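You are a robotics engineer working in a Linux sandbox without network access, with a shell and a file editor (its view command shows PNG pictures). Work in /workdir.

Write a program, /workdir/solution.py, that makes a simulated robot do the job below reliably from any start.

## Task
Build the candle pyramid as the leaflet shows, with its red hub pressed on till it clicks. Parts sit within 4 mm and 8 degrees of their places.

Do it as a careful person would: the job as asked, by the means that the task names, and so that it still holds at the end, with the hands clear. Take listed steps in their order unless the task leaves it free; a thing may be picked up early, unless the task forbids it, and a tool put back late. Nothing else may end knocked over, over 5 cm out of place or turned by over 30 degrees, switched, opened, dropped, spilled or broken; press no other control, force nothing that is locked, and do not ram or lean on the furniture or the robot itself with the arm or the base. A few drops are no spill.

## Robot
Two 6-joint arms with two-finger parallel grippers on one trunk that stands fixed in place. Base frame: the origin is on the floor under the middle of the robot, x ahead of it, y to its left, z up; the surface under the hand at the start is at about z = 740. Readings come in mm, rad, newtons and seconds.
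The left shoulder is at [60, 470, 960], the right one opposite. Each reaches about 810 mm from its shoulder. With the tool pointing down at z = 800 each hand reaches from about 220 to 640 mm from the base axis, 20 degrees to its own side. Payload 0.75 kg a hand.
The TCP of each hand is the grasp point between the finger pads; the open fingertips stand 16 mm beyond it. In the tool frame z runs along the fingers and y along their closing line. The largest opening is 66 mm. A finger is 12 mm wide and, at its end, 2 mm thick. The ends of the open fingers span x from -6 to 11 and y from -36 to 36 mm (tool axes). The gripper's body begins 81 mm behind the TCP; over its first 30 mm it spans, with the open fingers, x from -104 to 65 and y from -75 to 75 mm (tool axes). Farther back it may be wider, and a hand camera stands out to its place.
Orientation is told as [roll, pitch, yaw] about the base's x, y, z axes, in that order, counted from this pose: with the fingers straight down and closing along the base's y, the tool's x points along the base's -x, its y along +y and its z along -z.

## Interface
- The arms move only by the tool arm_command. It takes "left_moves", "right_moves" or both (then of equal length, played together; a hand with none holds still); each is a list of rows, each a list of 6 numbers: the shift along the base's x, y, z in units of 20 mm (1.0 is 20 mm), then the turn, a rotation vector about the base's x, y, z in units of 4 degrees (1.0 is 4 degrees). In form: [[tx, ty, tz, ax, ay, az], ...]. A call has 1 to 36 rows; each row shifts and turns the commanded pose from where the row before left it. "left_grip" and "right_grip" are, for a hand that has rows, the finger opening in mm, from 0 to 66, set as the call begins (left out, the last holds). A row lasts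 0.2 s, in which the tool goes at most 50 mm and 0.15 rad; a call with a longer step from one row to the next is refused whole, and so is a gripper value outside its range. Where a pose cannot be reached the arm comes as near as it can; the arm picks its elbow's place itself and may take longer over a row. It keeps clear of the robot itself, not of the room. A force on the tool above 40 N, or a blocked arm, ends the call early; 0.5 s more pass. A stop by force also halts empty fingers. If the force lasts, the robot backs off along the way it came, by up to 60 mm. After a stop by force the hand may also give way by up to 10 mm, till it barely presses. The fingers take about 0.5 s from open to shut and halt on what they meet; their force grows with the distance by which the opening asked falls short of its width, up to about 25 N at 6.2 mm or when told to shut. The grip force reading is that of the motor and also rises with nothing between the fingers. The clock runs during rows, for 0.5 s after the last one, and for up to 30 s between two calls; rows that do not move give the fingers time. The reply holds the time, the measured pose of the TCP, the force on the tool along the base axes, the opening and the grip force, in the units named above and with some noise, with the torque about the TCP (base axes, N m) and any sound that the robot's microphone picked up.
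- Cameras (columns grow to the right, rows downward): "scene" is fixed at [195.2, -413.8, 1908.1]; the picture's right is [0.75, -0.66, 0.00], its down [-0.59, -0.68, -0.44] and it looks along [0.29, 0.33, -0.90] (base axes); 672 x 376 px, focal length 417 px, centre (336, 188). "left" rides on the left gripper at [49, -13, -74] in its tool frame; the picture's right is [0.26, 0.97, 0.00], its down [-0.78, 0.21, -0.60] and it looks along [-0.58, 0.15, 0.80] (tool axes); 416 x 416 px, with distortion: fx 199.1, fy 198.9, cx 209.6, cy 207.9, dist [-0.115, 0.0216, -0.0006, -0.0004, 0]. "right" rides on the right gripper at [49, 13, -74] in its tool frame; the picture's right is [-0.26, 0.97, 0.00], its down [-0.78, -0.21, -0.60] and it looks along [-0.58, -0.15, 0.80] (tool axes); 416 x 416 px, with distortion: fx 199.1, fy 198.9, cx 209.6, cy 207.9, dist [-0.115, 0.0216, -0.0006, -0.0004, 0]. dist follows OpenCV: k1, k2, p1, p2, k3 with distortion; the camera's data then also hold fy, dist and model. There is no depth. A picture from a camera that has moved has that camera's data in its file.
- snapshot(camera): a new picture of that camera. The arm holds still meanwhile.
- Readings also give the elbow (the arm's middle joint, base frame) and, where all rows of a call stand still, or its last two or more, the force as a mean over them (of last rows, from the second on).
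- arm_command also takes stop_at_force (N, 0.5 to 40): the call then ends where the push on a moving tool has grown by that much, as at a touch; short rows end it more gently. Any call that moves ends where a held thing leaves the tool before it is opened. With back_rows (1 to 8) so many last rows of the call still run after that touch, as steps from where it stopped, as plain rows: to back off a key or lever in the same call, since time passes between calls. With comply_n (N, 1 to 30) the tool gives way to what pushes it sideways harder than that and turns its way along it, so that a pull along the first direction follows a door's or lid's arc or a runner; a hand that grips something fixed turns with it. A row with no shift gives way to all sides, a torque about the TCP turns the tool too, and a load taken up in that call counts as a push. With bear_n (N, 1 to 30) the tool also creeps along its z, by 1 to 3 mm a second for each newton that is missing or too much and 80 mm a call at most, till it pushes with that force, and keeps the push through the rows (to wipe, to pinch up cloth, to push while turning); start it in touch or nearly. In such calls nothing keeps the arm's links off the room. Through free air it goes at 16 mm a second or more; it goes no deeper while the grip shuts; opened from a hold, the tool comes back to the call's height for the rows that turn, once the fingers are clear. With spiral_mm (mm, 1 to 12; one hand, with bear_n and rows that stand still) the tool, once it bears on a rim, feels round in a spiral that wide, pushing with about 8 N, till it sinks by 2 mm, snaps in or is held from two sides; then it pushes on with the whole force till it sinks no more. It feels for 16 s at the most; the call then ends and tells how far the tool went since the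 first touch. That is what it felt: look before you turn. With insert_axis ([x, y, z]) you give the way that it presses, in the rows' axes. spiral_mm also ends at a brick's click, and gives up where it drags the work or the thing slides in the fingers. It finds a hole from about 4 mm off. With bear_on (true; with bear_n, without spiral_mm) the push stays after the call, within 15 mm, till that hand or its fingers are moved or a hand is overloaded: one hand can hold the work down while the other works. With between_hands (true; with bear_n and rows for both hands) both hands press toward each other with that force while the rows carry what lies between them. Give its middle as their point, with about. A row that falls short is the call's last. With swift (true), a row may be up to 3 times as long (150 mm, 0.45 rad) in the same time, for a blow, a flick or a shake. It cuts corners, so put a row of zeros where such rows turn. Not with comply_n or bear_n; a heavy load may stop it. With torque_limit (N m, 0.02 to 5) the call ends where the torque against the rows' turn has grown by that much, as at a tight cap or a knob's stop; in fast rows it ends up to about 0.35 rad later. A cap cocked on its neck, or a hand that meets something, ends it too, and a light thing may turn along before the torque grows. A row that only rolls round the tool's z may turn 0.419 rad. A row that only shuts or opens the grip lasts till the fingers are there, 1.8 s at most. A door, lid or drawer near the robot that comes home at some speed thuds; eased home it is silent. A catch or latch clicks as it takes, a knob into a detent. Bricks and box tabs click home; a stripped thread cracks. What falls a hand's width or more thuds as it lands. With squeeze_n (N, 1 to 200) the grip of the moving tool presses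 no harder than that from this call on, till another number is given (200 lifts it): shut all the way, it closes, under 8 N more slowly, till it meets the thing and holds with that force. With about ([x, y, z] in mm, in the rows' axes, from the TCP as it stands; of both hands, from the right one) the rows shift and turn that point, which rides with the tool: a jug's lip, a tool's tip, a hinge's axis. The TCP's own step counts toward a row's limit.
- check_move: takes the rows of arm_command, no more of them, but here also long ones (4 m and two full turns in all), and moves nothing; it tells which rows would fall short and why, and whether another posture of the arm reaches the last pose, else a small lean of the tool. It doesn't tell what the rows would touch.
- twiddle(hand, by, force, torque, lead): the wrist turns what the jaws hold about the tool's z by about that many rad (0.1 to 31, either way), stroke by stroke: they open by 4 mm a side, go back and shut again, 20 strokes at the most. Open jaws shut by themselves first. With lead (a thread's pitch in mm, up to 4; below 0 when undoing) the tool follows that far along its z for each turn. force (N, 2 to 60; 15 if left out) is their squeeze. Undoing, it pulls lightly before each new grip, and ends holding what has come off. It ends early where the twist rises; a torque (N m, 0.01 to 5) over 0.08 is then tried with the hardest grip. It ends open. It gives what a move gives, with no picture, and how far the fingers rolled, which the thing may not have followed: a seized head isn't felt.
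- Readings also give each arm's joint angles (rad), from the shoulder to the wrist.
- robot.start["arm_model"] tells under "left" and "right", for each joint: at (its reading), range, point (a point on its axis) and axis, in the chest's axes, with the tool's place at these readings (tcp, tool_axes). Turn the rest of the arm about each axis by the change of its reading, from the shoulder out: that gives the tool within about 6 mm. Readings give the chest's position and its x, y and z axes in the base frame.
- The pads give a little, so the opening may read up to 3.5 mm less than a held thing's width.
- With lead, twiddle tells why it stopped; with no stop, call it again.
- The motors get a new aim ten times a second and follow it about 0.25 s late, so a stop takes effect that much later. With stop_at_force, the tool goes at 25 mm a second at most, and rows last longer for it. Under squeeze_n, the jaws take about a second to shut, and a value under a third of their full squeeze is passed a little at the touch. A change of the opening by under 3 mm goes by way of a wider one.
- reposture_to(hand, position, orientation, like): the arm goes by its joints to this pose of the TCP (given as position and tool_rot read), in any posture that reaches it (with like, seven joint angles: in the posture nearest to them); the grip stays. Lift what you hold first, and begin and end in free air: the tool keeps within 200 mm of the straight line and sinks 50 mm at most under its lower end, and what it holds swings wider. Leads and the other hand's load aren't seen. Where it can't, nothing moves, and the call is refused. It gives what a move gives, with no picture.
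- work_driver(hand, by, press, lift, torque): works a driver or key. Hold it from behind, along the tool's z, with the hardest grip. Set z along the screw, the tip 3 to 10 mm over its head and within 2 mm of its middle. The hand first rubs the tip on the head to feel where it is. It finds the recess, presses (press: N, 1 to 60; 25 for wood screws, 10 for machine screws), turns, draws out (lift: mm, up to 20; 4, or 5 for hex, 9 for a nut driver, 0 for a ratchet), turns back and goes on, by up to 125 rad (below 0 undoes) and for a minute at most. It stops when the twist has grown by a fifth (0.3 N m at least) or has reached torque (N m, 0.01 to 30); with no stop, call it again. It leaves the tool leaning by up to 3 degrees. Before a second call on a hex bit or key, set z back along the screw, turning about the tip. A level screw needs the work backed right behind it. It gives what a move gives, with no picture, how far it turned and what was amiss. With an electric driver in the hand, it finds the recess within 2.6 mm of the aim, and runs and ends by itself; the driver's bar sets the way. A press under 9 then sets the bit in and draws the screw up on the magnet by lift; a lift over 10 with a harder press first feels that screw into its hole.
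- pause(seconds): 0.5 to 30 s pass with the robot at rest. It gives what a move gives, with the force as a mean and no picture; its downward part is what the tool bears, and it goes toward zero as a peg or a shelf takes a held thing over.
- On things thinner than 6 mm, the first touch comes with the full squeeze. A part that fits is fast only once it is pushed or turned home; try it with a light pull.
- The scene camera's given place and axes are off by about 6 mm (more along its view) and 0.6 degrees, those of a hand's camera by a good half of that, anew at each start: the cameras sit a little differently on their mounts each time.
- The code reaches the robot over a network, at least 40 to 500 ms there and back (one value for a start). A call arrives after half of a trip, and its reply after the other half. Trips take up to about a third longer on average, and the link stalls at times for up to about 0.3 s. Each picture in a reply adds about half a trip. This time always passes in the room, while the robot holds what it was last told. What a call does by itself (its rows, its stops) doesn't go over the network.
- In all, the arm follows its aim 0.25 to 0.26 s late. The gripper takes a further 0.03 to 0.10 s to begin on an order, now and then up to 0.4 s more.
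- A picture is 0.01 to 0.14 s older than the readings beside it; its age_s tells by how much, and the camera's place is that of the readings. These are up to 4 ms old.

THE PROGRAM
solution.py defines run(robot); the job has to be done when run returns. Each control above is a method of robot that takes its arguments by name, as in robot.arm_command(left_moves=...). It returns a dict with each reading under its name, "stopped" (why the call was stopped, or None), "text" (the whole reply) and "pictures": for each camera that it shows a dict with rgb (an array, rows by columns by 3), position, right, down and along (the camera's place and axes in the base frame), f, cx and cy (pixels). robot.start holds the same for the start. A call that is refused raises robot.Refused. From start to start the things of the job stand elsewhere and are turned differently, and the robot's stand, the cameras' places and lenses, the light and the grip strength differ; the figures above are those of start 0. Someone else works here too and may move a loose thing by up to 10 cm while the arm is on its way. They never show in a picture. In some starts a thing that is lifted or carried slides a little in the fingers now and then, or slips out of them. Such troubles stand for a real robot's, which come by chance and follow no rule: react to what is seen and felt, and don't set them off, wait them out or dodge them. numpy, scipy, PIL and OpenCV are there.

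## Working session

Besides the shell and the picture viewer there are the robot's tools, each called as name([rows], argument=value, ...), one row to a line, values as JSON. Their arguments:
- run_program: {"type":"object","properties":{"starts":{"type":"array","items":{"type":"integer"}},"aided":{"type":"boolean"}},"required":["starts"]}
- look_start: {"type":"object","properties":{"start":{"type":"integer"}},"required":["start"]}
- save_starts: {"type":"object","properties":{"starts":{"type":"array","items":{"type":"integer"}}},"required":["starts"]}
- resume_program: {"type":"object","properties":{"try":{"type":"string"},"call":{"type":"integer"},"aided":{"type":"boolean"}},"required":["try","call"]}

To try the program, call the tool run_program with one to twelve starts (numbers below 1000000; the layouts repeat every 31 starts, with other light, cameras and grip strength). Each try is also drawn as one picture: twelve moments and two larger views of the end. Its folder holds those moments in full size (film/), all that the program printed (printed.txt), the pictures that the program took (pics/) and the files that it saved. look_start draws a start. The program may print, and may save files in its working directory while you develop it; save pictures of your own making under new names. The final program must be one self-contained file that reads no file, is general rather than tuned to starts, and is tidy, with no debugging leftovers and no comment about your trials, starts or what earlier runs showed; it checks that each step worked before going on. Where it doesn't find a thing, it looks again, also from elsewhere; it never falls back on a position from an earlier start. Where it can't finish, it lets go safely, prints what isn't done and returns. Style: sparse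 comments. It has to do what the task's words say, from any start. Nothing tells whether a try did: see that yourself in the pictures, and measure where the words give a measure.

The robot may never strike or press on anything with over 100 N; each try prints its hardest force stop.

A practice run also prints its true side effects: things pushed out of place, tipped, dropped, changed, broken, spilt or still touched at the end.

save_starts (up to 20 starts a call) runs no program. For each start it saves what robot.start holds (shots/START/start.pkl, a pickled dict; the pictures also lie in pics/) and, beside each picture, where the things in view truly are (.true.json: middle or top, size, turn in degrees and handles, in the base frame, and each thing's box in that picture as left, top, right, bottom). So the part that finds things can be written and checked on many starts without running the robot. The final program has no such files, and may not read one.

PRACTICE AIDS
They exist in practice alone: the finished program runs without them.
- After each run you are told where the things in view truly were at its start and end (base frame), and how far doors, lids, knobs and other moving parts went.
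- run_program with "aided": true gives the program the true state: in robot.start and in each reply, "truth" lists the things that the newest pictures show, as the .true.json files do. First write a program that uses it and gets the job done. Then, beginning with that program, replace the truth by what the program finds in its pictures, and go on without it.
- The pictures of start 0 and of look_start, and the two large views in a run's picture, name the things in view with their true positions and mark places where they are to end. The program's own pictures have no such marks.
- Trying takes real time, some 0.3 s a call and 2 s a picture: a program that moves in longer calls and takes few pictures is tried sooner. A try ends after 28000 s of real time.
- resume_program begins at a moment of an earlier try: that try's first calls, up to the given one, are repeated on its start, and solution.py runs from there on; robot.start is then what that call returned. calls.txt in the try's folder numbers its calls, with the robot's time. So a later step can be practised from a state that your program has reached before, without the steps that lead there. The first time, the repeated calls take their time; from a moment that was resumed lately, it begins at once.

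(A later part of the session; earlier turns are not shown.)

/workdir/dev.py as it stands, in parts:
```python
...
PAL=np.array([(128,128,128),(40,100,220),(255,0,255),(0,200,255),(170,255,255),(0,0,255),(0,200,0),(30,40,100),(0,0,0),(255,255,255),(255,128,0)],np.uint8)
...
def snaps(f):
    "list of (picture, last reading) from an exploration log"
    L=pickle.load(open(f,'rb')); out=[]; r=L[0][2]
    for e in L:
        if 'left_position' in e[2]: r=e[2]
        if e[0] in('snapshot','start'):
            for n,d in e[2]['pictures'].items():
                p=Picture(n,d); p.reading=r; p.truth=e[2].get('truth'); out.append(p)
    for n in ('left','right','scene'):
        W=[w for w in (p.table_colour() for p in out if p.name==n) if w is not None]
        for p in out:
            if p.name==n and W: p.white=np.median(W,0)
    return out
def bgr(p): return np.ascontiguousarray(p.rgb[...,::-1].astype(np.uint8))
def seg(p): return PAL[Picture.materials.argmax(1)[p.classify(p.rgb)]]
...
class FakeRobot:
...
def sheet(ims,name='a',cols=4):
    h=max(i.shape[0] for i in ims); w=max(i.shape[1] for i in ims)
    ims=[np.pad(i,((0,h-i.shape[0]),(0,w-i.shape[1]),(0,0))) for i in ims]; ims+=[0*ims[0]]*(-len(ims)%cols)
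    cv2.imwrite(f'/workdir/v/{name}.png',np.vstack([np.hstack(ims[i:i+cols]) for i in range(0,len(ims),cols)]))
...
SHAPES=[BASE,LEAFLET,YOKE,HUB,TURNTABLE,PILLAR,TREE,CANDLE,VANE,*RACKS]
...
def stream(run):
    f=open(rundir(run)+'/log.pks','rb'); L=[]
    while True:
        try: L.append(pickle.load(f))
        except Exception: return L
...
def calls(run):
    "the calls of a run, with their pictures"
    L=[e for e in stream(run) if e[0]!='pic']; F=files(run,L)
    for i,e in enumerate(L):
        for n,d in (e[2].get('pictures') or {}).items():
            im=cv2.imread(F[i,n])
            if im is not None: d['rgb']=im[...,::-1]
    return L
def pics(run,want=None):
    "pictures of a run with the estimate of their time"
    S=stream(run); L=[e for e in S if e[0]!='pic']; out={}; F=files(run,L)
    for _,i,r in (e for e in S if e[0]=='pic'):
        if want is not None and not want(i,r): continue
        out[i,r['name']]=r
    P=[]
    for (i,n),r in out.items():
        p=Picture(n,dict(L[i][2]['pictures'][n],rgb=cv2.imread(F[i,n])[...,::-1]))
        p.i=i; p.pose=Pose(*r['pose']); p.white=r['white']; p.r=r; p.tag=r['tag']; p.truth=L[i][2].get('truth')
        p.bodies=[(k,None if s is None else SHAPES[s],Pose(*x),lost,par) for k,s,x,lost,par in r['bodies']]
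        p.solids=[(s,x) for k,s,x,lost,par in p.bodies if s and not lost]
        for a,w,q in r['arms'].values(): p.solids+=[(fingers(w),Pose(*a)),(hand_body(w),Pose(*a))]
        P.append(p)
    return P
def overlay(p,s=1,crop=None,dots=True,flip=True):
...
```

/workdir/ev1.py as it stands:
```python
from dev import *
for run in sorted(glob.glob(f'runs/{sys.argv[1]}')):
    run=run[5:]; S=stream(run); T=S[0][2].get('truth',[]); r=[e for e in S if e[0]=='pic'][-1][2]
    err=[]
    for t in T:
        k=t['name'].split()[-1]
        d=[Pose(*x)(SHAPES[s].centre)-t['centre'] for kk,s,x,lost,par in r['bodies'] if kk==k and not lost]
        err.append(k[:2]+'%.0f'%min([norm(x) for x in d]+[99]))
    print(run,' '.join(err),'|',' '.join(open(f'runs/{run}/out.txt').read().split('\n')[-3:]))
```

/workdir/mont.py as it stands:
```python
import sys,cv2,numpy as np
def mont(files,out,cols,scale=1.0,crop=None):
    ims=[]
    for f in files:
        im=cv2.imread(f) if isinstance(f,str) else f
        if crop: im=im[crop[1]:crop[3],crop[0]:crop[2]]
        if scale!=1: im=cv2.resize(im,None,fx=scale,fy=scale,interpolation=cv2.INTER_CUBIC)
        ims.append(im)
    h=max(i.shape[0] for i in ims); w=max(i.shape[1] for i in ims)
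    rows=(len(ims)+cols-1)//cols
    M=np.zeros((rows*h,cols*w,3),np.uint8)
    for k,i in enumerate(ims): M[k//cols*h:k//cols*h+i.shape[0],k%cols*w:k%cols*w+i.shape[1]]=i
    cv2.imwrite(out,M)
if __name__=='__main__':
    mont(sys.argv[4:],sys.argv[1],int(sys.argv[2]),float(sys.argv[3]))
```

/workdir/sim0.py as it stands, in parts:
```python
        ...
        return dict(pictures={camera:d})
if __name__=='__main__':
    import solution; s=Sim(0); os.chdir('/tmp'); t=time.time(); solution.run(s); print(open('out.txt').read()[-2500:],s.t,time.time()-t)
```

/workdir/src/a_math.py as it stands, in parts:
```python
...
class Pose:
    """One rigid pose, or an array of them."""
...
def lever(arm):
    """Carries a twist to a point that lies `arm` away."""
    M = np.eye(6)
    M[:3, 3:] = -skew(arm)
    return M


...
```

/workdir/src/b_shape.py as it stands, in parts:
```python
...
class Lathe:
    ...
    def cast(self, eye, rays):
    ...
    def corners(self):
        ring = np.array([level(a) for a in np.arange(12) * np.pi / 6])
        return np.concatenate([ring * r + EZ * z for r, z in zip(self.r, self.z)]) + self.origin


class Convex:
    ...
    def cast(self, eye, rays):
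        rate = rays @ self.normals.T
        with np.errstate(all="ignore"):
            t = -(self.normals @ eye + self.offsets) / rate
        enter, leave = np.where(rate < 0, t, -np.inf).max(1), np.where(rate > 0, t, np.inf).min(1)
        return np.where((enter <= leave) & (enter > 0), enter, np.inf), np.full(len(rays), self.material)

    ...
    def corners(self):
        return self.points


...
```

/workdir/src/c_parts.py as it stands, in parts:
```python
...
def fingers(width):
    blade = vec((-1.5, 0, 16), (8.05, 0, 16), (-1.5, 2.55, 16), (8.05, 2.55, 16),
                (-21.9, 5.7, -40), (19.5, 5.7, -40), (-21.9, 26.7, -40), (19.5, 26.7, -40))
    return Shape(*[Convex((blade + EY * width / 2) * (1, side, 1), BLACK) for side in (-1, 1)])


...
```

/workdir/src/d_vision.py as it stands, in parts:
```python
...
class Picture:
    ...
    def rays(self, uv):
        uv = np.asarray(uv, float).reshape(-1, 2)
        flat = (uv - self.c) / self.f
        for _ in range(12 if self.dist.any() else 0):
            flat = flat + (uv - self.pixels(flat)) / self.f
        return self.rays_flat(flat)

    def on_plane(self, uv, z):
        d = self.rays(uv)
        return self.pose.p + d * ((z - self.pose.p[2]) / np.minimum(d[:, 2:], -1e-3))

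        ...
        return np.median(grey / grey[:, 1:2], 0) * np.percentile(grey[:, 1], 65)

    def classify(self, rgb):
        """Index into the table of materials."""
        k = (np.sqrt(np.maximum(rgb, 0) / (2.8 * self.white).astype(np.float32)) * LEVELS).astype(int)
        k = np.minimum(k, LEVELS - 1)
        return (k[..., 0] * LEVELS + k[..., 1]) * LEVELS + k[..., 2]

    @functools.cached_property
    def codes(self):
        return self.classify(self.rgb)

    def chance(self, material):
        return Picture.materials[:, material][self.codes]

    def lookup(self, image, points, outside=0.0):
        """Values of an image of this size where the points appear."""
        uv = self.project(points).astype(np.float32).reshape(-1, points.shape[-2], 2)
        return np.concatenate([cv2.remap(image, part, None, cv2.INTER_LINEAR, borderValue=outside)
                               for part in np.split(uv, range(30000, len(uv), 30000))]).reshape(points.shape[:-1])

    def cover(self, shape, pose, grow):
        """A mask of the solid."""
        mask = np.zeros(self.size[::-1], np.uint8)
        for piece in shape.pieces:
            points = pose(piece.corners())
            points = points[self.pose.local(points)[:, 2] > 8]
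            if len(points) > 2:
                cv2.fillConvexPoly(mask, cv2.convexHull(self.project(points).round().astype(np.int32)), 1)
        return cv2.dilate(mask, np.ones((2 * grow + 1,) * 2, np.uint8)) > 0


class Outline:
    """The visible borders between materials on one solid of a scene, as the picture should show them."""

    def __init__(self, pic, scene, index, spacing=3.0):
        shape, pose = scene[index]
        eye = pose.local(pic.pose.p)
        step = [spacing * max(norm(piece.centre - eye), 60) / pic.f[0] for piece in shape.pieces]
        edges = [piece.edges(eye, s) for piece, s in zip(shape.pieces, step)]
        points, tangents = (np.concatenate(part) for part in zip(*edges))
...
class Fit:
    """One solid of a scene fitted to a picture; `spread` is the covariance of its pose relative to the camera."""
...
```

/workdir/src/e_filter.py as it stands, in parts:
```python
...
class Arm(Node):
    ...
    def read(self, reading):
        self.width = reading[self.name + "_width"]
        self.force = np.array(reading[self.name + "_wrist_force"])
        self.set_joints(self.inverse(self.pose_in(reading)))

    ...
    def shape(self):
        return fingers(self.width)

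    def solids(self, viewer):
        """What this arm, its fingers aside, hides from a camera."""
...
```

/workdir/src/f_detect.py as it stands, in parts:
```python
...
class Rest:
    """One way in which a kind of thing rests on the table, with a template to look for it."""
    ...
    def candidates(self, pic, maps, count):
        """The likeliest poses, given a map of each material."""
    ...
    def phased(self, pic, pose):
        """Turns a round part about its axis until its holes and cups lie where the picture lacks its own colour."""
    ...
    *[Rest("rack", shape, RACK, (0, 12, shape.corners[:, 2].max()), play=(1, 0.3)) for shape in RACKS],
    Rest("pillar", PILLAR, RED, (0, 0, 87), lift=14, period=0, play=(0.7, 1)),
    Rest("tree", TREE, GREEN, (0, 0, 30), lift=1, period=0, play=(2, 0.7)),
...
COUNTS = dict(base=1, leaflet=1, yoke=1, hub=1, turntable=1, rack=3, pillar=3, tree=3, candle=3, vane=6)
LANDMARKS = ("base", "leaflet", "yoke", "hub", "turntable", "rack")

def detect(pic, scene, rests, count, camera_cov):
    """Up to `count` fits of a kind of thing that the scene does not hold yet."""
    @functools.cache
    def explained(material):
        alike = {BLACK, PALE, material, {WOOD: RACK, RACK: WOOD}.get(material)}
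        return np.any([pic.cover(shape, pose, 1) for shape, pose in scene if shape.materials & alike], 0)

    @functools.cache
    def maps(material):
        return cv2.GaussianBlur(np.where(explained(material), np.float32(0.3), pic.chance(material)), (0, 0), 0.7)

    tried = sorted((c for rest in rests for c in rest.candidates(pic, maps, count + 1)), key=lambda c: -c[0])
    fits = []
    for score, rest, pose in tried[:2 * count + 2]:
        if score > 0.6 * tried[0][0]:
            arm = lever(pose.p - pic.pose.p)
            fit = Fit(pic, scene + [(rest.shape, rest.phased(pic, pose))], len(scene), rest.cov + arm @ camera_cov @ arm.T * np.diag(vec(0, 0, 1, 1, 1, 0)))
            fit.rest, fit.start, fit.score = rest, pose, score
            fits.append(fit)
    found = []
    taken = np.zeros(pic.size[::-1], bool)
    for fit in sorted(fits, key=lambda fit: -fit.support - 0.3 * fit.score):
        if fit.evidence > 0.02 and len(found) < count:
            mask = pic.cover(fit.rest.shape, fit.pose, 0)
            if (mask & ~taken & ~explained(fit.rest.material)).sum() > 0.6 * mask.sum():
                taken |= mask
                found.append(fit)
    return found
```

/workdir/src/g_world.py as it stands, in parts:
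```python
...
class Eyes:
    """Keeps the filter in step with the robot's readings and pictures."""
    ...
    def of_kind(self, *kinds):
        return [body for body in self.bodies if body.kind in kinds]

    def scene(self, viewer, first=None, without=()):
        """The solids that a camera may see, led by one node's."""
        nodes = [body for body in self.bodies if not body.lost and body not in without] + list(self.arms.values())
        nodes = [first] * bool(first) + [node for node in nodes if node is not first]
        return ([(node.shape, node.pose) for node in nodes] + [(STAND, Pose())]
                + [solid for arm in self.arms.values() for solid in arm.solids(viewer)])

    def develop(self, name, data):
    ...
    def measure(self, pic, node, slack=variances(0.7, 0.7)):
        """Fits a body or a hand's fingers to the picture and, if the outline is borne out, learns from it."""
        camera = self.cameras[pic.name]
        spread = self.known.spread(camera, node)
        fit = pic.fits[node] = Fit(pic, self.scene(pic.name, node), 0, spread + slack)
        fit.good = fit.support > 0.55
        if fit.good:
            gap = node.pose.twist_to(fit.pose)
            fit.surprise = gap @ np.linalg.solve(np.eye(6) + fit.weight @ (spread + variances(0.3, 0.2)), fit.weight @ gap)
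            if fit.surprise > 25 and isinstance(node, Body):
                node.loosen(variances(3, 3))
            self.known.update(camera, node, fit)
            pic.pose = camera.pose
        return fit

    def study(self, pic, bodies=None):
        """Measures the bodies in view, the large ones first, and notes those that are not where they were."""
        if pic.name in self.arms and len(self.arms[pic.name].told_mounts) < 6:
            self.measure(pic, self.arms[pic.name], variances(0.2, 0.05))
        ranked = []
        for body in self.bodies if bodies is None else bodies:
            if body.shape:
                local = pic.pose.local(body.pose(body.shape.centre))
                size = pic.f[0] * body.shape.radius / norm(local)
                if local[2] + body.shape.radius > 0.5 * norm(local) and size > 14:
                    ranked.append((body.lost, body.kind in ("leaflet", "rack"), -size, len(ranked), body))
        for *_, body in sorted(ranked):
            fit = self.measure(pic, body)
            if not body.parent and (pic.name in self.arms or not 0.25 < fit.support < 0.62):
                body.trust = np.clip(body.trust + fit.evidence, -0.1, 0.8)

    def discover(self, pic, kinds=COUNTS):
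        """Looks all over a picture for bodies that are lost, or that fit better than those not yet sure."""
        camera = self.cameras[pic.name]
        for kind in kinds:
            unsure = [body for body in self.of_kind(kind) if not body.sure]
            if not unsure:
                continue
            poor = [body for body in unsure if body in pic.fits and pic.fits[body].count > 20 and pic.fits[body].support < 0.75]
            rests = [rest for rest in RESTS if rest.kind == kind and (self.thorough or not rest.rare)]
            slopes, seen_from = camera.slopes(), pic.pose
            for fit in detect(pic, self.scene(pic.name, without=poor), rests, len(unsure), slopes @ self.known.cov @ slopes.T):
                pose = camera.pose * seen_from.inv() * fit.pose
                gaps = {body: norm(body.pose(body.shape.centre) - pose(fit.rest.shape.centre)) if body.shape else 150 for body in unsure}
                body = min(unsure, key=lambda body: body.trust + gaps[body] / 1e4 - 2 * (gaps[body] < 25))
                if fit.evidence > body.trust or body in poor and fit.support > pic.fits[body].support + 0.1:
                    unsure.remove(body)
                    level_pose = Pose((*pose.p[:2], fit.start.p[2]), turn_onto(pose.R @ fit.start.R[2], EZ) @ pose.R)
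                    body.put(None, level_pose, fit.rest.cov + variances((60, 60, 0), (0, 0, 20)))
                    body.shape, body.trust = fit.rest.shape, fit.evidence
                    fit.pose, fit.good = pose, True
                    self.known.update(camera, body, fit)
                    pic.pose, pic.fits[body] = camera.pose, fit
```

```bash
cd /workdir; python ev1.py '013*'; for d in runs/013*; do tail -3 $d/out.txt | head -1 | cut -c1-200; done; python - <<'E'
from dev import *
def plan(solids,name='',im=None):
    im=np.full((620//2+20,1400//2,3),90,np.uint8)
    for s,x in solids:
        for pc in s.pieces:
            c=x(pc.corners()); uv=np.stack([(650-c[:,1])/2,(800-c[:,0])/2],1).round().astype(np.int32); col=PAL[int(np.ravel(pc.material)[0])].tolist()
            cv2.fillConvexPoly(im,cv2.convexHull(uv),col)
    cv2.putText(im,name,(2,14),0,.5,(0,255,255),1); return im
import inspect
open('dev.py','a').write('''def plan(solids,name=''):
    im=np.full((330,700,3),90,np.uint8)
    for s,x in solids:
        for pc in s.pieces:
            c=x(pc.corners()); uv=np.stack([(650-c[:,1])/2,(800-c[:,0])/2],1).round().astype(np.int32); col=PAL[int(np.ravel(pc.material)[0])].tolist()
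            cv2.fillConvexPoly(im,cv2.convexHull(uv),col)
    cv2.putText(im,name,(2,14),0,.5,(0,255,255),1); return im
''')
ims=[]
for d in sorted(glob.glob('runs/013*')):
    r=[e for e in stream(d[5:]) if e[0]=='pic'][-1][2]
    ims.append(plan([(SHAPES[s],Pose(*x)) for k,s,x,lost,par in r['bodies'] if not lost],d))
sheet(ims,cols=3)
E
```

```text
013_start109 ba3 tu5 tr4 ca5 tr3 ca5 tr4 ca4 pi4 pi4 pi4 yo28 va6 va5 va5 va4 | unsure ['rack', 'tree'] cpu 31.979203378999998 calls 51 
013_start110 ba5 tu5 tr2 ca2 tr2 ca2 tr2 ca3 pi4 pi5 pi5 yo27 va3 va4 va3 va4 | unsure ['turntable', 'tree'] cpu 32.166373748999995 calls 51 
013_start113 ba7 tu9 tr4 ca3 tr4 ca3 tr4 ca2 pi8 pi8 pi8 yo27 va5 va4 va3 va4 | unsure [] cpu 26.453215948 calls 43 
013_start116 ba5 tu8 tr9 ca10 tr7 ca8 tr7 ca7 pi7 pi7 pi7 yo26 va11 va8 va8 va9 | unsure ['base', 'vane'] cpu 29.758779517 calls 53 
013_start118 ba36 tu99 tr26 ca99 tr43 ca99 tr36 ca99 pi4 pi4 pi46 yo99 va29 va8 va10 va12 | unsure ['base', 'leaflet', 'yoke', 'hub', 'turntable', 'rack', 'rack', 'rack', 'pillar', 'pillar', 'pillar', 'tree', 'tree', 'tree', 'candle', 'candle', 'candle', 'vane', 'vane', 'vane', 'vane', 'vane', 'vane'] cpu 55.298718801 calls 52 
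013_start120 ba4 tu99 tr4 ca99 tr6 ca99 tr99 ca99 pi5 pi5 pi6 yo28 va5 va7 va4 va4 | unsure ['turntable', 'pillar', 'pillar', 'tree', 'tree', 'candle', 'candle', 'candle', 'vane', 'vane'] cpu 35.434514003000004 calls 52 
013_start96 ba3 tu4 tr2 ca4 tr2 ca5 tr5 ca5 pi4 pi5 pi5 yo34 va4 va4 va3 va3 | unsure ['hub', 'rack', 'tree', 'tree', 'candle'] cpu 37.44149682 calls 51 
013_start97 ba5 tu9 tr5 ca4 tr4 ca4 tr3 ca4 pi7 pi7 pi8 yo32 va6 va6 va6 va4 | unsure ['turntable', 'tree'] cpu 25.099895973 calls 52 
51 left discover 0.5s [] unsure ra-0.1 tr0.3
51 right discover 0.6s [] unsure tu0.2 tr0.3
43 left discover 0.0s [] unsure 
53 left discover 0.1s [] unsure ba0.2 va0.3
52 right discover 3.2s [('base', 0, 384, -106, 0.9), ('rack', 8, 359, 182, 0.66), ('tree', 10, 246, 57, 0.69), ('tree', 10, 258, 207, 0.67), ('vane', 14, 349, 158, 0.89), ('vane', 14, 348, 265, 0.85),
52 left discover 0.2s [] unsure tu-0.1 pi0.1 pi0.2 tr0.2 tr ca ca ca va0.4 va
51 left discover 0.4s [('tree', 11, 210, 496, 0.76)] unsure hu0.4 ra0.2 tr0.1 tr0.1 ca0.3
52 right discover 0.2s [] unsure tu0.0 tr0.3
```

View /workdir/v/a.png

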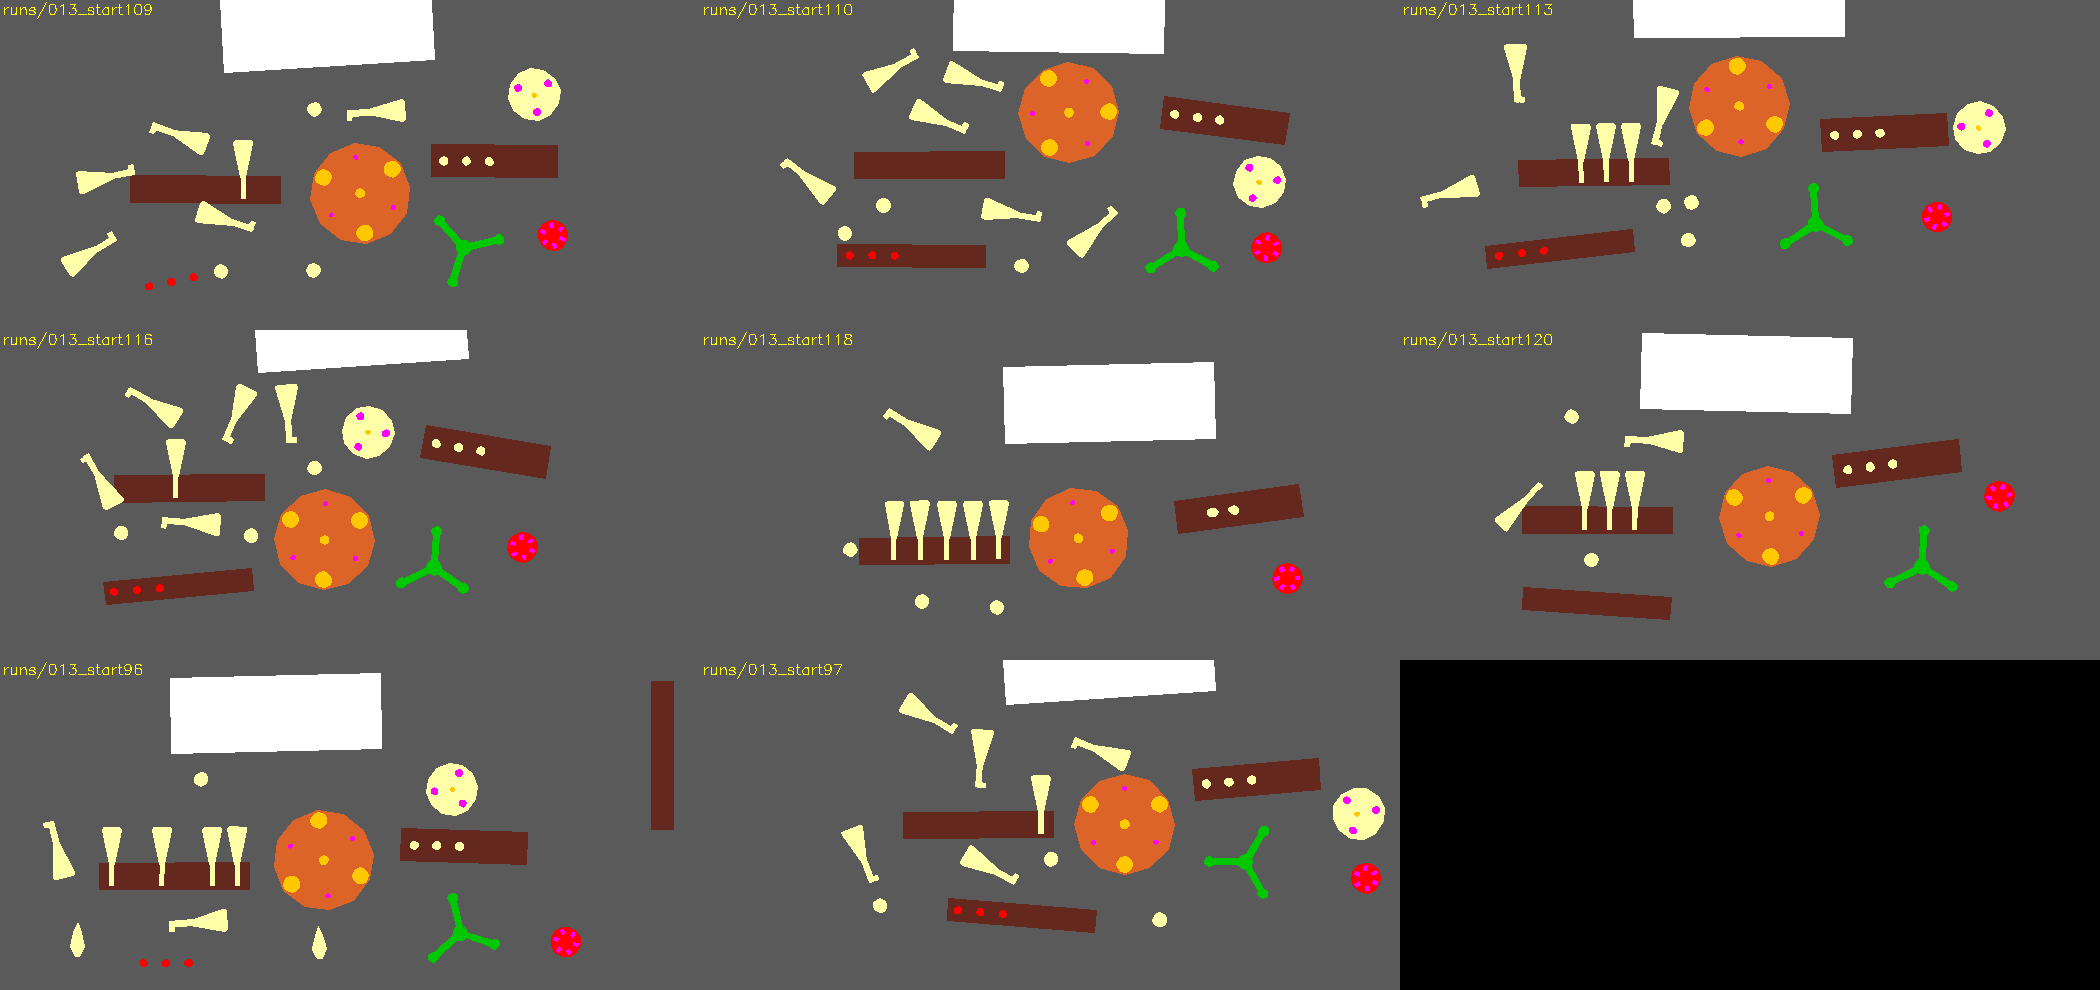

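```bash
cd /workdir; cut -c1-420 runs/013_start118/out.txt | head -7; python - <<'E'
from dev import *
P=pics('013_start118',lambda i,r:i>0)[:8]+pics('013_start120',lambda i,r:i>0)[:12]
sheet([overlay(p,.9) if p.name!='scene' else overlay(p,.55) for p in P],cols=5)
E
```

```text
5 scene discover 1.7s [('yoke', 2, 303, -330, 0.97), ('hub', 3, 309, -554, 0.94), ('rack', 6, 454, -451, 0.91)] unsure ba le yo0.3 hu0.3 tu ra0.3 ra ra pi pi pi tr tr tr ca ca ca va va va va va va
7 left discover 2.4s [('leaflet', 1, 570, -223, 1.0), ('rack', 8, 375, 144, 0.88), ('vane', 14, 363, 170, 1.0), ('vane', 14, 365, 221, 0.96), ('vane', 13, 642, 295, 0.98), ('vane', 14, 362, 120, 0.98)] unsure ba le0.4 yo0.3 hu0.3 tu ra0.3 ra0.3 ra pi pi pi tr tr tr ca ca ca va0.4 va0.3 va0.4 va0.4 va va
10 right discover 1.9s [] unsure ba le0.2 hu0.3 tu ra0.4 ra-0.1 ra pi pi pi tr tr tr ca ca ca va0.3 va-0.0 va-0.1 va0.3 va va
13 left discover 0.6s [] unsure ba le0.2 hu0.3 tu ra0.4 ra0.2 ra pi pi pi tr tr tr ca ca ca va0.4 va0.3 va va
15 right discover 2.4s [('pillar', 9, 443, -372, 0.86), ('pillar', 9, 439, -324, 0.83)] unsure ba le-0.1 tu ra0.2 ra pi0.2 pi0.2 pi tr tr tr ca ca ca va0.4 va0.3 va va
17 right discover 2.1s [('leaflet', 1, 561, -180, 0.98), ('vane', 13, 417, -374, 0.74), ('vane', 13, 416, -453, 0.69)] unsure ba le0.4 hu0.1 tu ra0.1 ra0.1 ra pi-0.1 pi-0.0 pi tr tr tr ca ca ca va0.4 va0.3 va0.1 va0.0
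19 right discover 2.6s [('yoke', 2, 255, -328, 0.72), ('vane', 14, 390, -714, 0.65)] unsure ba yo0.1 hu-0.1 tu ra-0.1 ra0.1 ra pi-0.1 pi-0.1 pi tr tr tr ca ca ca va0.4 va0.3 va-0.1 va0.0Traceback (most recent call last):
  File "<stdin>", line 2, in <module>
  File "/workdir/dev.py", line 149, in pics
    p=Picture(n,dict(L[i][2]['pictures'][n],rgb=cv2.imread(F[i,n])[...,::-1]))
                     ~~~~~~~~~~~~~~~~~~~^^^
KeyError: 'right'
```

View /workdir/v/a.png

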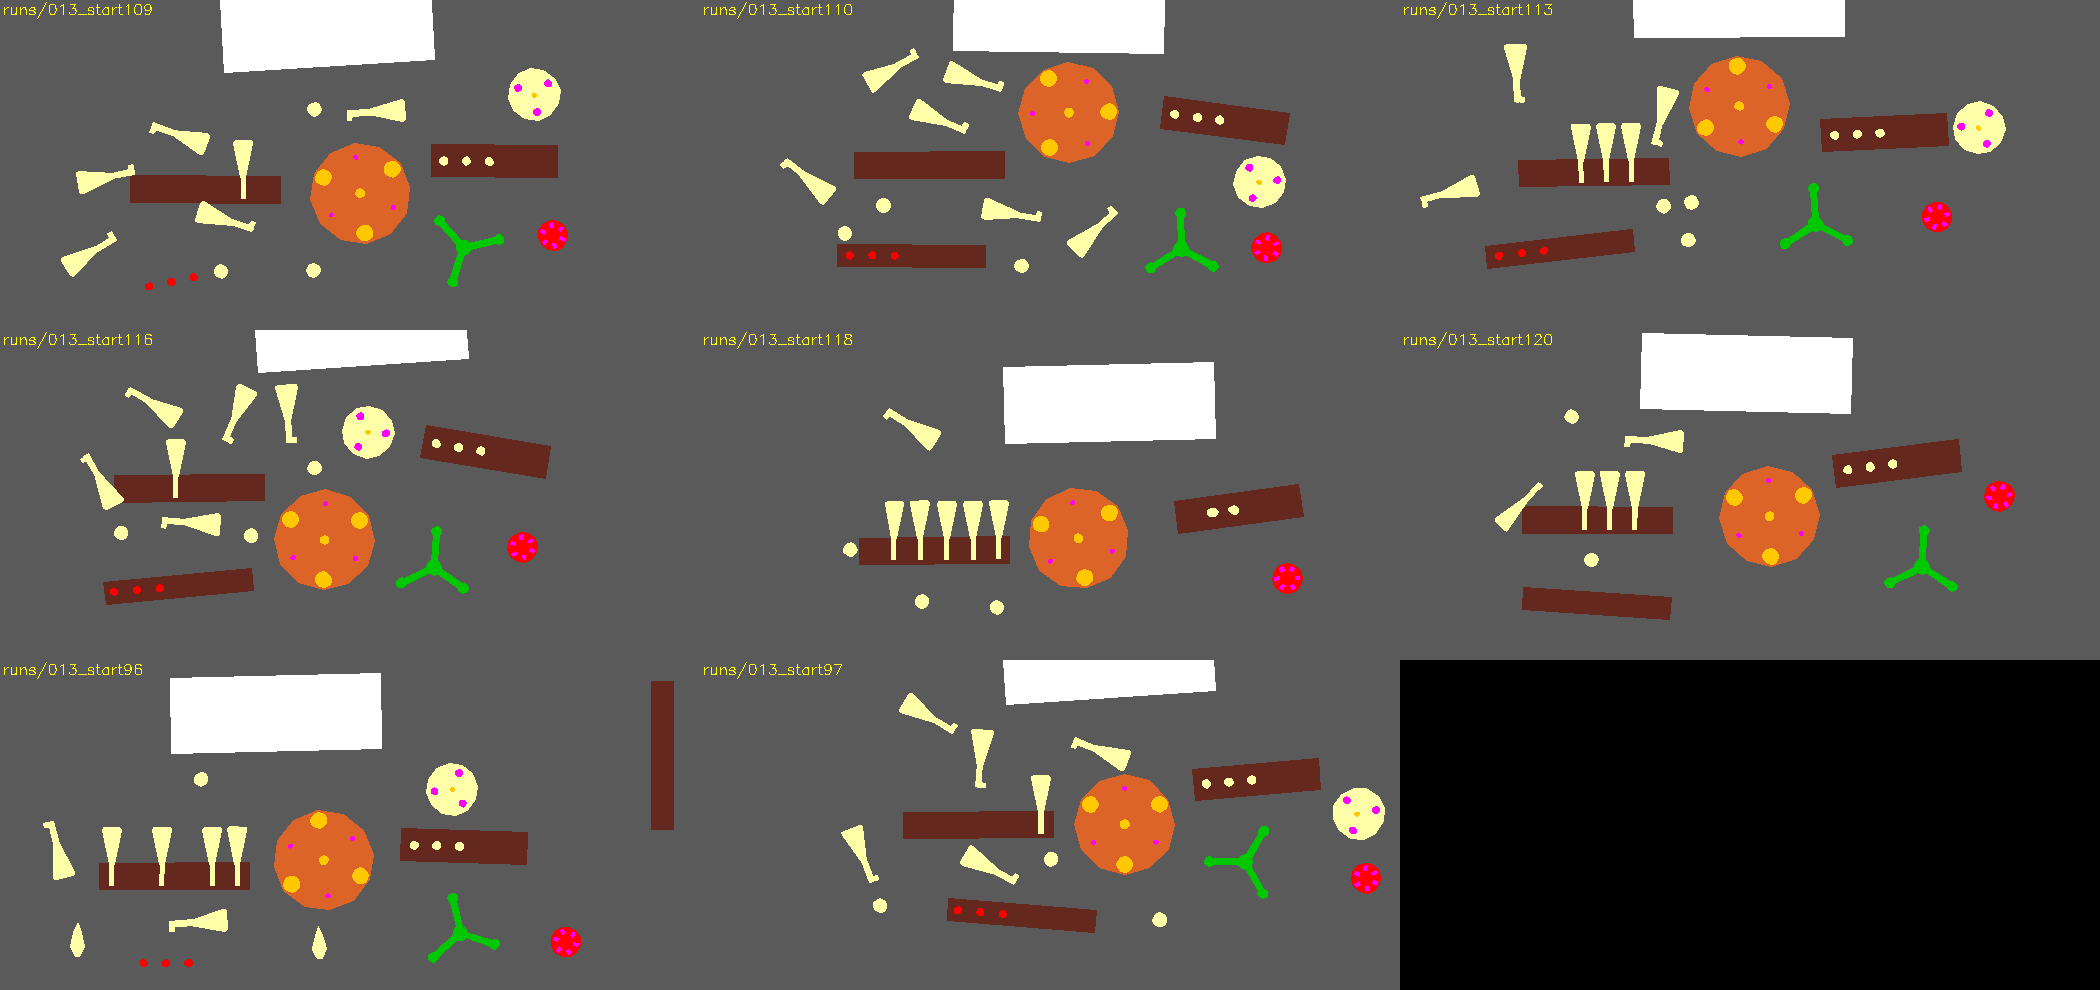

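```bash
cd /workdir; rm -f v/a.png; python - <<'E'
s=open('dev.py').read()
s=s.replace("        if want is not None and not want(i,r): continue\n","        if (i,r['name']) not in F or want is not None and not want(i,r): continue\n")
open('dev.py','w').write(s)
from dev import *
P=pics('013_start118',lambda i,r:i>0)[:5]+pics('013_start120',lambda i,r:i>0)[:10]
sheet([overlay(p,.9) if p.name!='scene' else overlay(p,.55) for p in P],cols=5)
print([p.white for p in P])
E
```

```text
[array([144.79, 139.  , 122.58], dtype=float32), array([158.83, 160.  , 143.57], dtype=float32), array([150.09, 145.  , 128.96], dtype=float32), array([157.92, 159.  , 142.63], dtype=float32), array([150.  , 145.  , 128.77], dtype=float32), array([155.16, 149.  , 133.76], dtype=float32), array([149.12, 150.  , 139.74], dtype=float32), array([150.54, 149.5 , 140.13], dtype=float32), array([149.06, 150.  , 139.42], dtype=float32), array([149.12, 150.  , 139.74], dtype=float32), array([154.02, 152.  , 141.53], dtype=float32), array([150.54, 149.  , 139.12], dtype=float32), array([149.17, 150.  , 140.07], dtype=float32), array([151.59, 152.  , 141.86], dtype=float32), array([154.  , 154.  , 143.66], dtype=float32)]
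```

View /workdir/v/a.png

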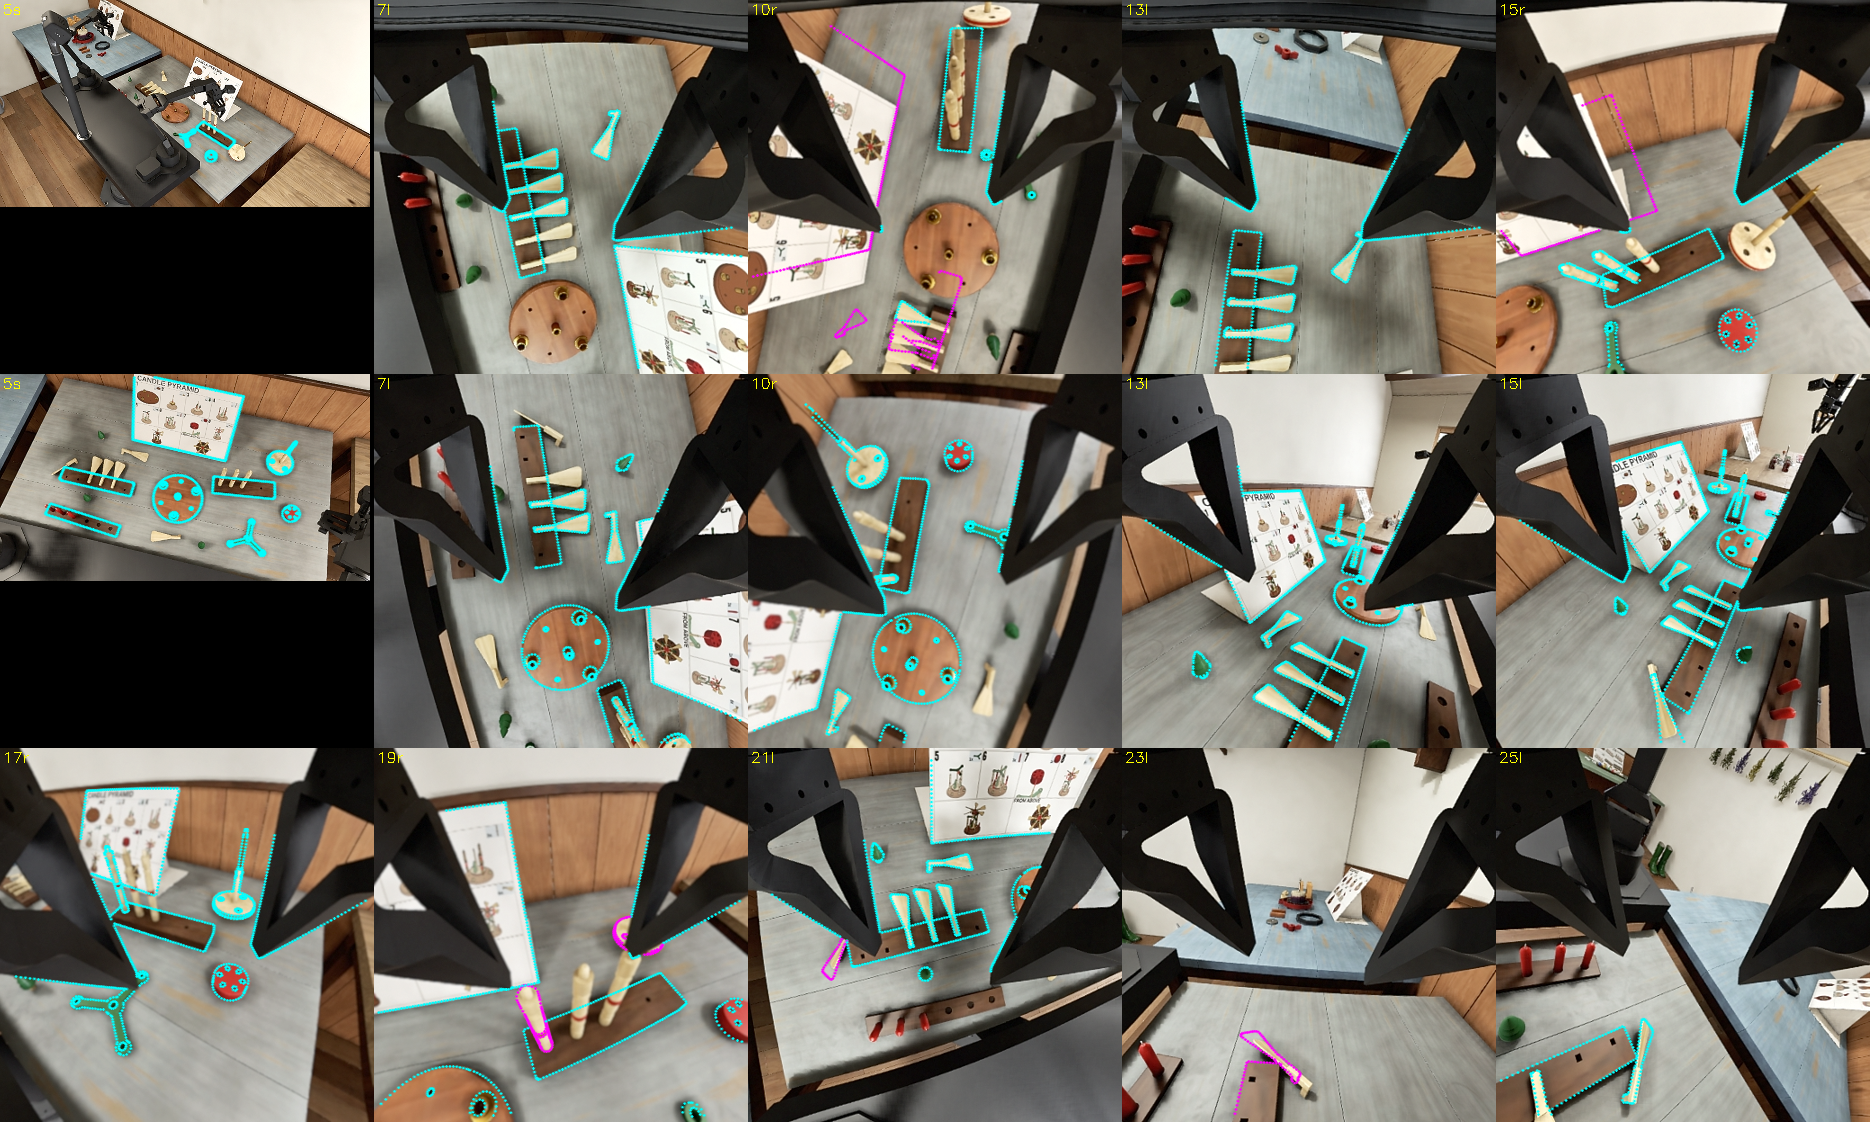

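```bash
cd /workdir; rm -f v/a.png; python - <<'E'
from dev import *
P=pics('013_start118',lambda i,r:i in(7,13))+pics('013_start120',lambda i,r:i in(7,19,21))
ims=[cv2.rotate(seg(p),cv2.ROTATE_180) for p in P]+[cv2.rotate(bgr(p)//2+100*p.cover(STAND,Pose(),1)[...,None].astype(np.uint8),cv2.ROTATE_180) for p in P]
sheet([cv2.resize(i,None,fx=.8,fy=.8) for i in ims],cols=5)
E
```

```text
(no output)
```

View /workdir/v/a.png

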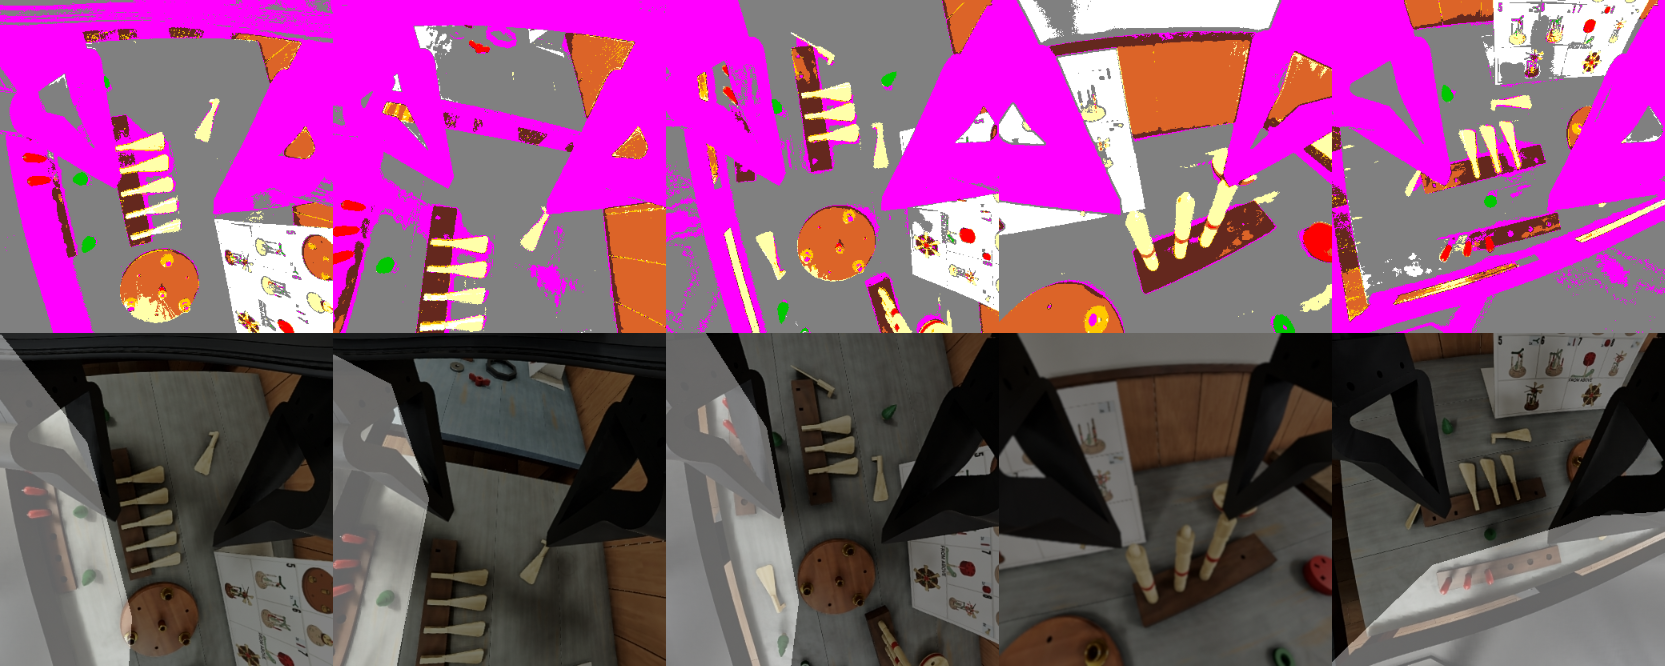

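```bash
cd /workdir; python - <<'E'
s=open('src/d_vision.py').read()
a=s.index("    def cover(self"); b=s.index("class Outline")
s=s[:a]+'''    @functools.cached_property
    def coarse_rays(self):
        """Rays in the camera's axes, for every third pixel."""
        return self.rays(np.stack(np.meshgrid(*[np.arange(1, n, 3) for n in self.size]), -1)) @ self.pose.R

    def owners(self, scene):
        """For every third pixel, the index of the solid that it shows, or -1."""
        return cast(scene, self.pose.p, self.coarse_rays @ self.pose.R.T)[1].reshape((self.size[1] + 1) // 3, -1)


'''+s[b:]
open('src/d_vision.py','w').write(s)
s=open('src/f_detect.py').read()
a=s.index("def detect(")
s=s[:a]+'''def detect(pic, scene, owners, rests, count, camera_cov):
    """Up to `count` fits of a kind of thing that the scene does not hold yet; `owners` is the scene's image."""
    @functools.cache
    def explained(material):
        alike = {BLACK, PALE, material, {WOOD: RACK, RACK: WOOD}.get(material)}
        return np.array([bool(shape.materials & alike) for shape, _ in scene] + [False])[owners]

    @functools.cache
    def maps(material):
        known = cv2.resize(explained(material).astype(np.float32), tuple(pic.size.tolist())) > 0.2
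        return cv2.GaussianBlur(np.where(known, np.float32(0.3), pic.chance(material)), (0, 0), 0.7)

    tried = sorted((c for rest in rests for c in rest.candidates(pic, maps, count + 1)), key=lambda c: -c[0])
    fits = []
    for score, rest, pose in tried[:2 * count + 2]:
        if score > 0.6 * tried[0][0]:
            arm = lever(pose.p - pic.pose.p)
            spread = rest.cov + arm @ camera_cov @ arm.T * np.diag(vec(0, 0, 1, 1, 1, 0))
            fit = Fit(pic, scene + [(rest.shape, rest.phased(pic, pose))], len(scene), spread)
            fit.rest, fit.start, fit.score = rest, pose, score
            fits.append(fit)
    found, taken = [], np.zeros(owners.shape, bool)
    for fit in sorted(fits, key=lambda fit: -fit.support - 0.3 * fit.score):
        if fit.evidence > 0.02 and len(found) < count:
            mask = pic.owners([(fit.rest.shape, fit.pose)]) == 0
            around = (cv2.dilate(mask.astype(np.uint8), np.ones((5, 5))) > mask) & (owners < 0)
            on_table = fit.rest.kind != "rack" or pic.chance(TABLE)[1::3, 1::3][around].sum() > 0.55 * around.sum()
            if on_table and (mask & ~taken & ~explained(fit.rest.material)).sum() > 0.6 * mask.sum():
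                taken |= mask
                found.append(fit)
    return found
'''
s=s.replace('Rest("pillar", PILLAR, RED, (0, 0, 87)','Rest("pillar", PILLAR, CREAM, (0, 0, 115)')
open('src/f_detect.py','w').write(s)
s=open('src/g_world.py').read()
s=s.replace('''        camera = self.cameras[pic.name]
        for kind in kinds:''','''        camera, drawn = self.cameras[pic.name], None
        for kind in kinds:''')
s=s.replace('''            for fit in detect(pic, self.scene(pic.name, without=poor), rests,''','''            scene = self.scene(pic.name, without=poor)
            if drawn != poor:
                owners, drawn = pic.owners(scene), poor
            for fit in detect(pic, scene, owners, rests,''').replace('''                    unsure.remove(body)
''','''                    unsure.remove(body)
                    drawn = None
''')
s=s.replace('''            fit = self.measure(pic, body)
''','''            if COUNTS[body.kind] > 1 and np.trace(self.known.spread(self.cameras[pic.name], body)[:2, :2]) > 16 ** 2:
                continue
            fit = self.measure(pic, body)
''')
open('src/g_world.py','w').write(s)
E
cat > rep.py <<'E'
"replays the pictures of survey runs through study+discover"
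from dev import *
def resurvey(run,verbose=False):
    L=calls(run); E=Eyes(FakeRobot(L[0][2])); P=[]
    for i,e in enumerate(L):
        if 'left_position' in e[2]:
            for a in E.arms.values(): a.read(e[2])
        for n,d in (e[2].get('pictures') or {}).items():
            if i==0 and n=='scene': continue
            p=E.develop(n,d); E.study(p); was=dict(p.fits); p.i=i; P.append(p)
            if i: E.discover(p,LANDMARKS if n=='scene' else COUNTS)
            p.solids=E.scene(n); p.arm_solids=p.solids[sum(not b.lost for b in E.bodies):]
            if verbose: print(i,n,' '.join('%s%s%d/%.2f'%('*'*(was.get(b) is not f),getattr(b,'kind','f')[:2],f.count,f.support) for b,f in p.fits.items() if f.count),'| unsure',' '.join(b.kind[:2]+'%.1f'%b.trust*bool(b.shape) for b in E.bodies if not b.sure))
            p.left=sum(not b.sure for b in E.bodies)
    E.truth=L[0][2]['truth']; return E,P
def score(E):
    return ' '.join(k[:2]+'%.0f'%d for k,d in ((t['name'].split()[-1],min([norm(b.pose(b.shape.centre)-t['centre']) for b in E.of_kind(t['name'].split()[-1]) if not b.lost]+[99])) for t in E.truth) if d>(40 if k=='yoke' else 12))
def one(run):
    t=time.process_time(); E,P=resurvey(run); X=[];Y=[]
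    if all(not b.lost for b in E.bodies):
      S=[(b.shape,b.pose) for b in E.bodies]
      for p in P[3:]+P[2:3]:
        sol=[(b.shape,p.fits[b].pose if b in p.fits and p.fits[b].count>30 and p.fits[b].support>.7 else b.pose) for b in E.bodies] if p.name=='scene' else S
        if p.name!='scene' and P.index(p)<6: continue
        H,W=p.rgb.shape[:2]; uv=np.stack(np.meshgrid(np.arange(W),np.arange(H)),-1).reshape(-1,2); r=p.rays(uv)
        sol=p.solids if p.name=='scene' else S+p.arm_solids
        d,o,m=cast(sol,p.pose.p,r); g=p.on_plane(uv,740)
        m[(o<0)&(g[:,0]>230)&(g[:,0]<640)&(np.abs(g[:,1]+60)<480)&(p.name!='scene')]=TABLE
        ok=np.array([s in (fingers(a.width) for a in E.arms.values()) or BLACK not in s.materials or (k==len(sol)-len(p.arm_solids)+HANDS.index(p.name) if p.name!='scene' else False) for k,(s,x) in enumerate(sol)]+[True])
        m[~ok[o]]=ANY; m=m.reshape(H,W).astype(np.uint8); 
        for k in range(10):
            e=cv2.erode((m==k).astype(np.uint8),np.ones((7,7) if k in(TABLE,BLACK,PALE) else (3,3) if k in (DARK,BRASS,RED,GREEN) else (4,4))); x=(p.rgb/p.white)[e>0]
            x=x[np.random.permutation(len(x))[:600]]; X.append(x); Y.append(np.full(len(x),k))
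      np.savez(f'/workdir/col_{run}.npz',X=np.vstack(X).astype('f4'),Y=np.concatenate(Y))
    return f"{run} {time.process_time()-t:.0f}s bad[{score(E)}] left {[p.left for p in P][3::2]} "+' '.join(b.kind[:2]+'%.1f'%b.trust*bool(b.shape) for b in E.bodies if not b.sure)
if __name__=='__main__':
    from multiprocessing import Pool
    R=[r[5:] for a in sys.argv[1:] for r in sorted(glob.glob('runs/'+a))]
    for x in Pool(2).imap(one,R): print(x)
E
python rep.py '013*' 012_start62 012_start72 012_start74 012_start81
```

```text
013_start109 26s bad[] left [18, 14, 15, 10, 9, 8, 4, 4, 4, 3, 2] ra tr0.2
013_start110 47s bad[] left [20, 19, 13, 11, 12, 11, 8, 3, 3, 3, 2] tu0.2 tr0.2
013_start113 36s bad[] left [20, 12, 9, 7, 7, 7, 4, 2, 0] 
013_start116 42s bad[] left [18, 13, 12, 9, 5, 3, 3, 3, 2, 3, 3] ba0.2
013_start118 23s bad[ca99 ca99 ca99] left [23, 16, 11, 11, 11, 10, 10, 8, 8, 7, 7] ra tr0.3 tr0.2 tr0.3 ca ca ca
013_start120 31s bad[tu99 tr99] left [19, 13, 10, 9, 9, 9, 9, 10, 8, 7, 7] tu-0.1 tr0.3 tr ca0.3 va
013_start96 31s bad[] left [22, 17, 11, 10, 11, 10, 10, 10, 9, 5, 5] hu0.4 ra tr0.1 tr0.1
013_start97 41s bad[] left [19, 14, 11, 9, 8, 7, 7, 4, 2, 2, 2] tu0.0
012_start62 38s bad[] left [18, 16, 15, 14, 13, 10, 9] ra0.1 tr0.2 tr0.4 tr0.2 ca0.3 ca0.4 ca0.3
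012_start72 28s bad[tu99] left [19, 15, 15, 14, 8, 8, 7] tu-0.1 ra0.4 tr0.4 tr0.3 tr0.1 ca0.4 ca0.4
012_start74 24s bad[] left [18, 16, 15, 14, 13, 12, 10] tu0.0 ra pi0.3 tr0.0 tr0.2 ca0.3 va0.0 va0.3 va0.4
012_start81 24s bad[ca43] left [21, 19, 16, 15, 14, 14, 7] tu0.1 tr0.2 tr0.2 tr0.3 ca0.3 ca0.3 ca
```

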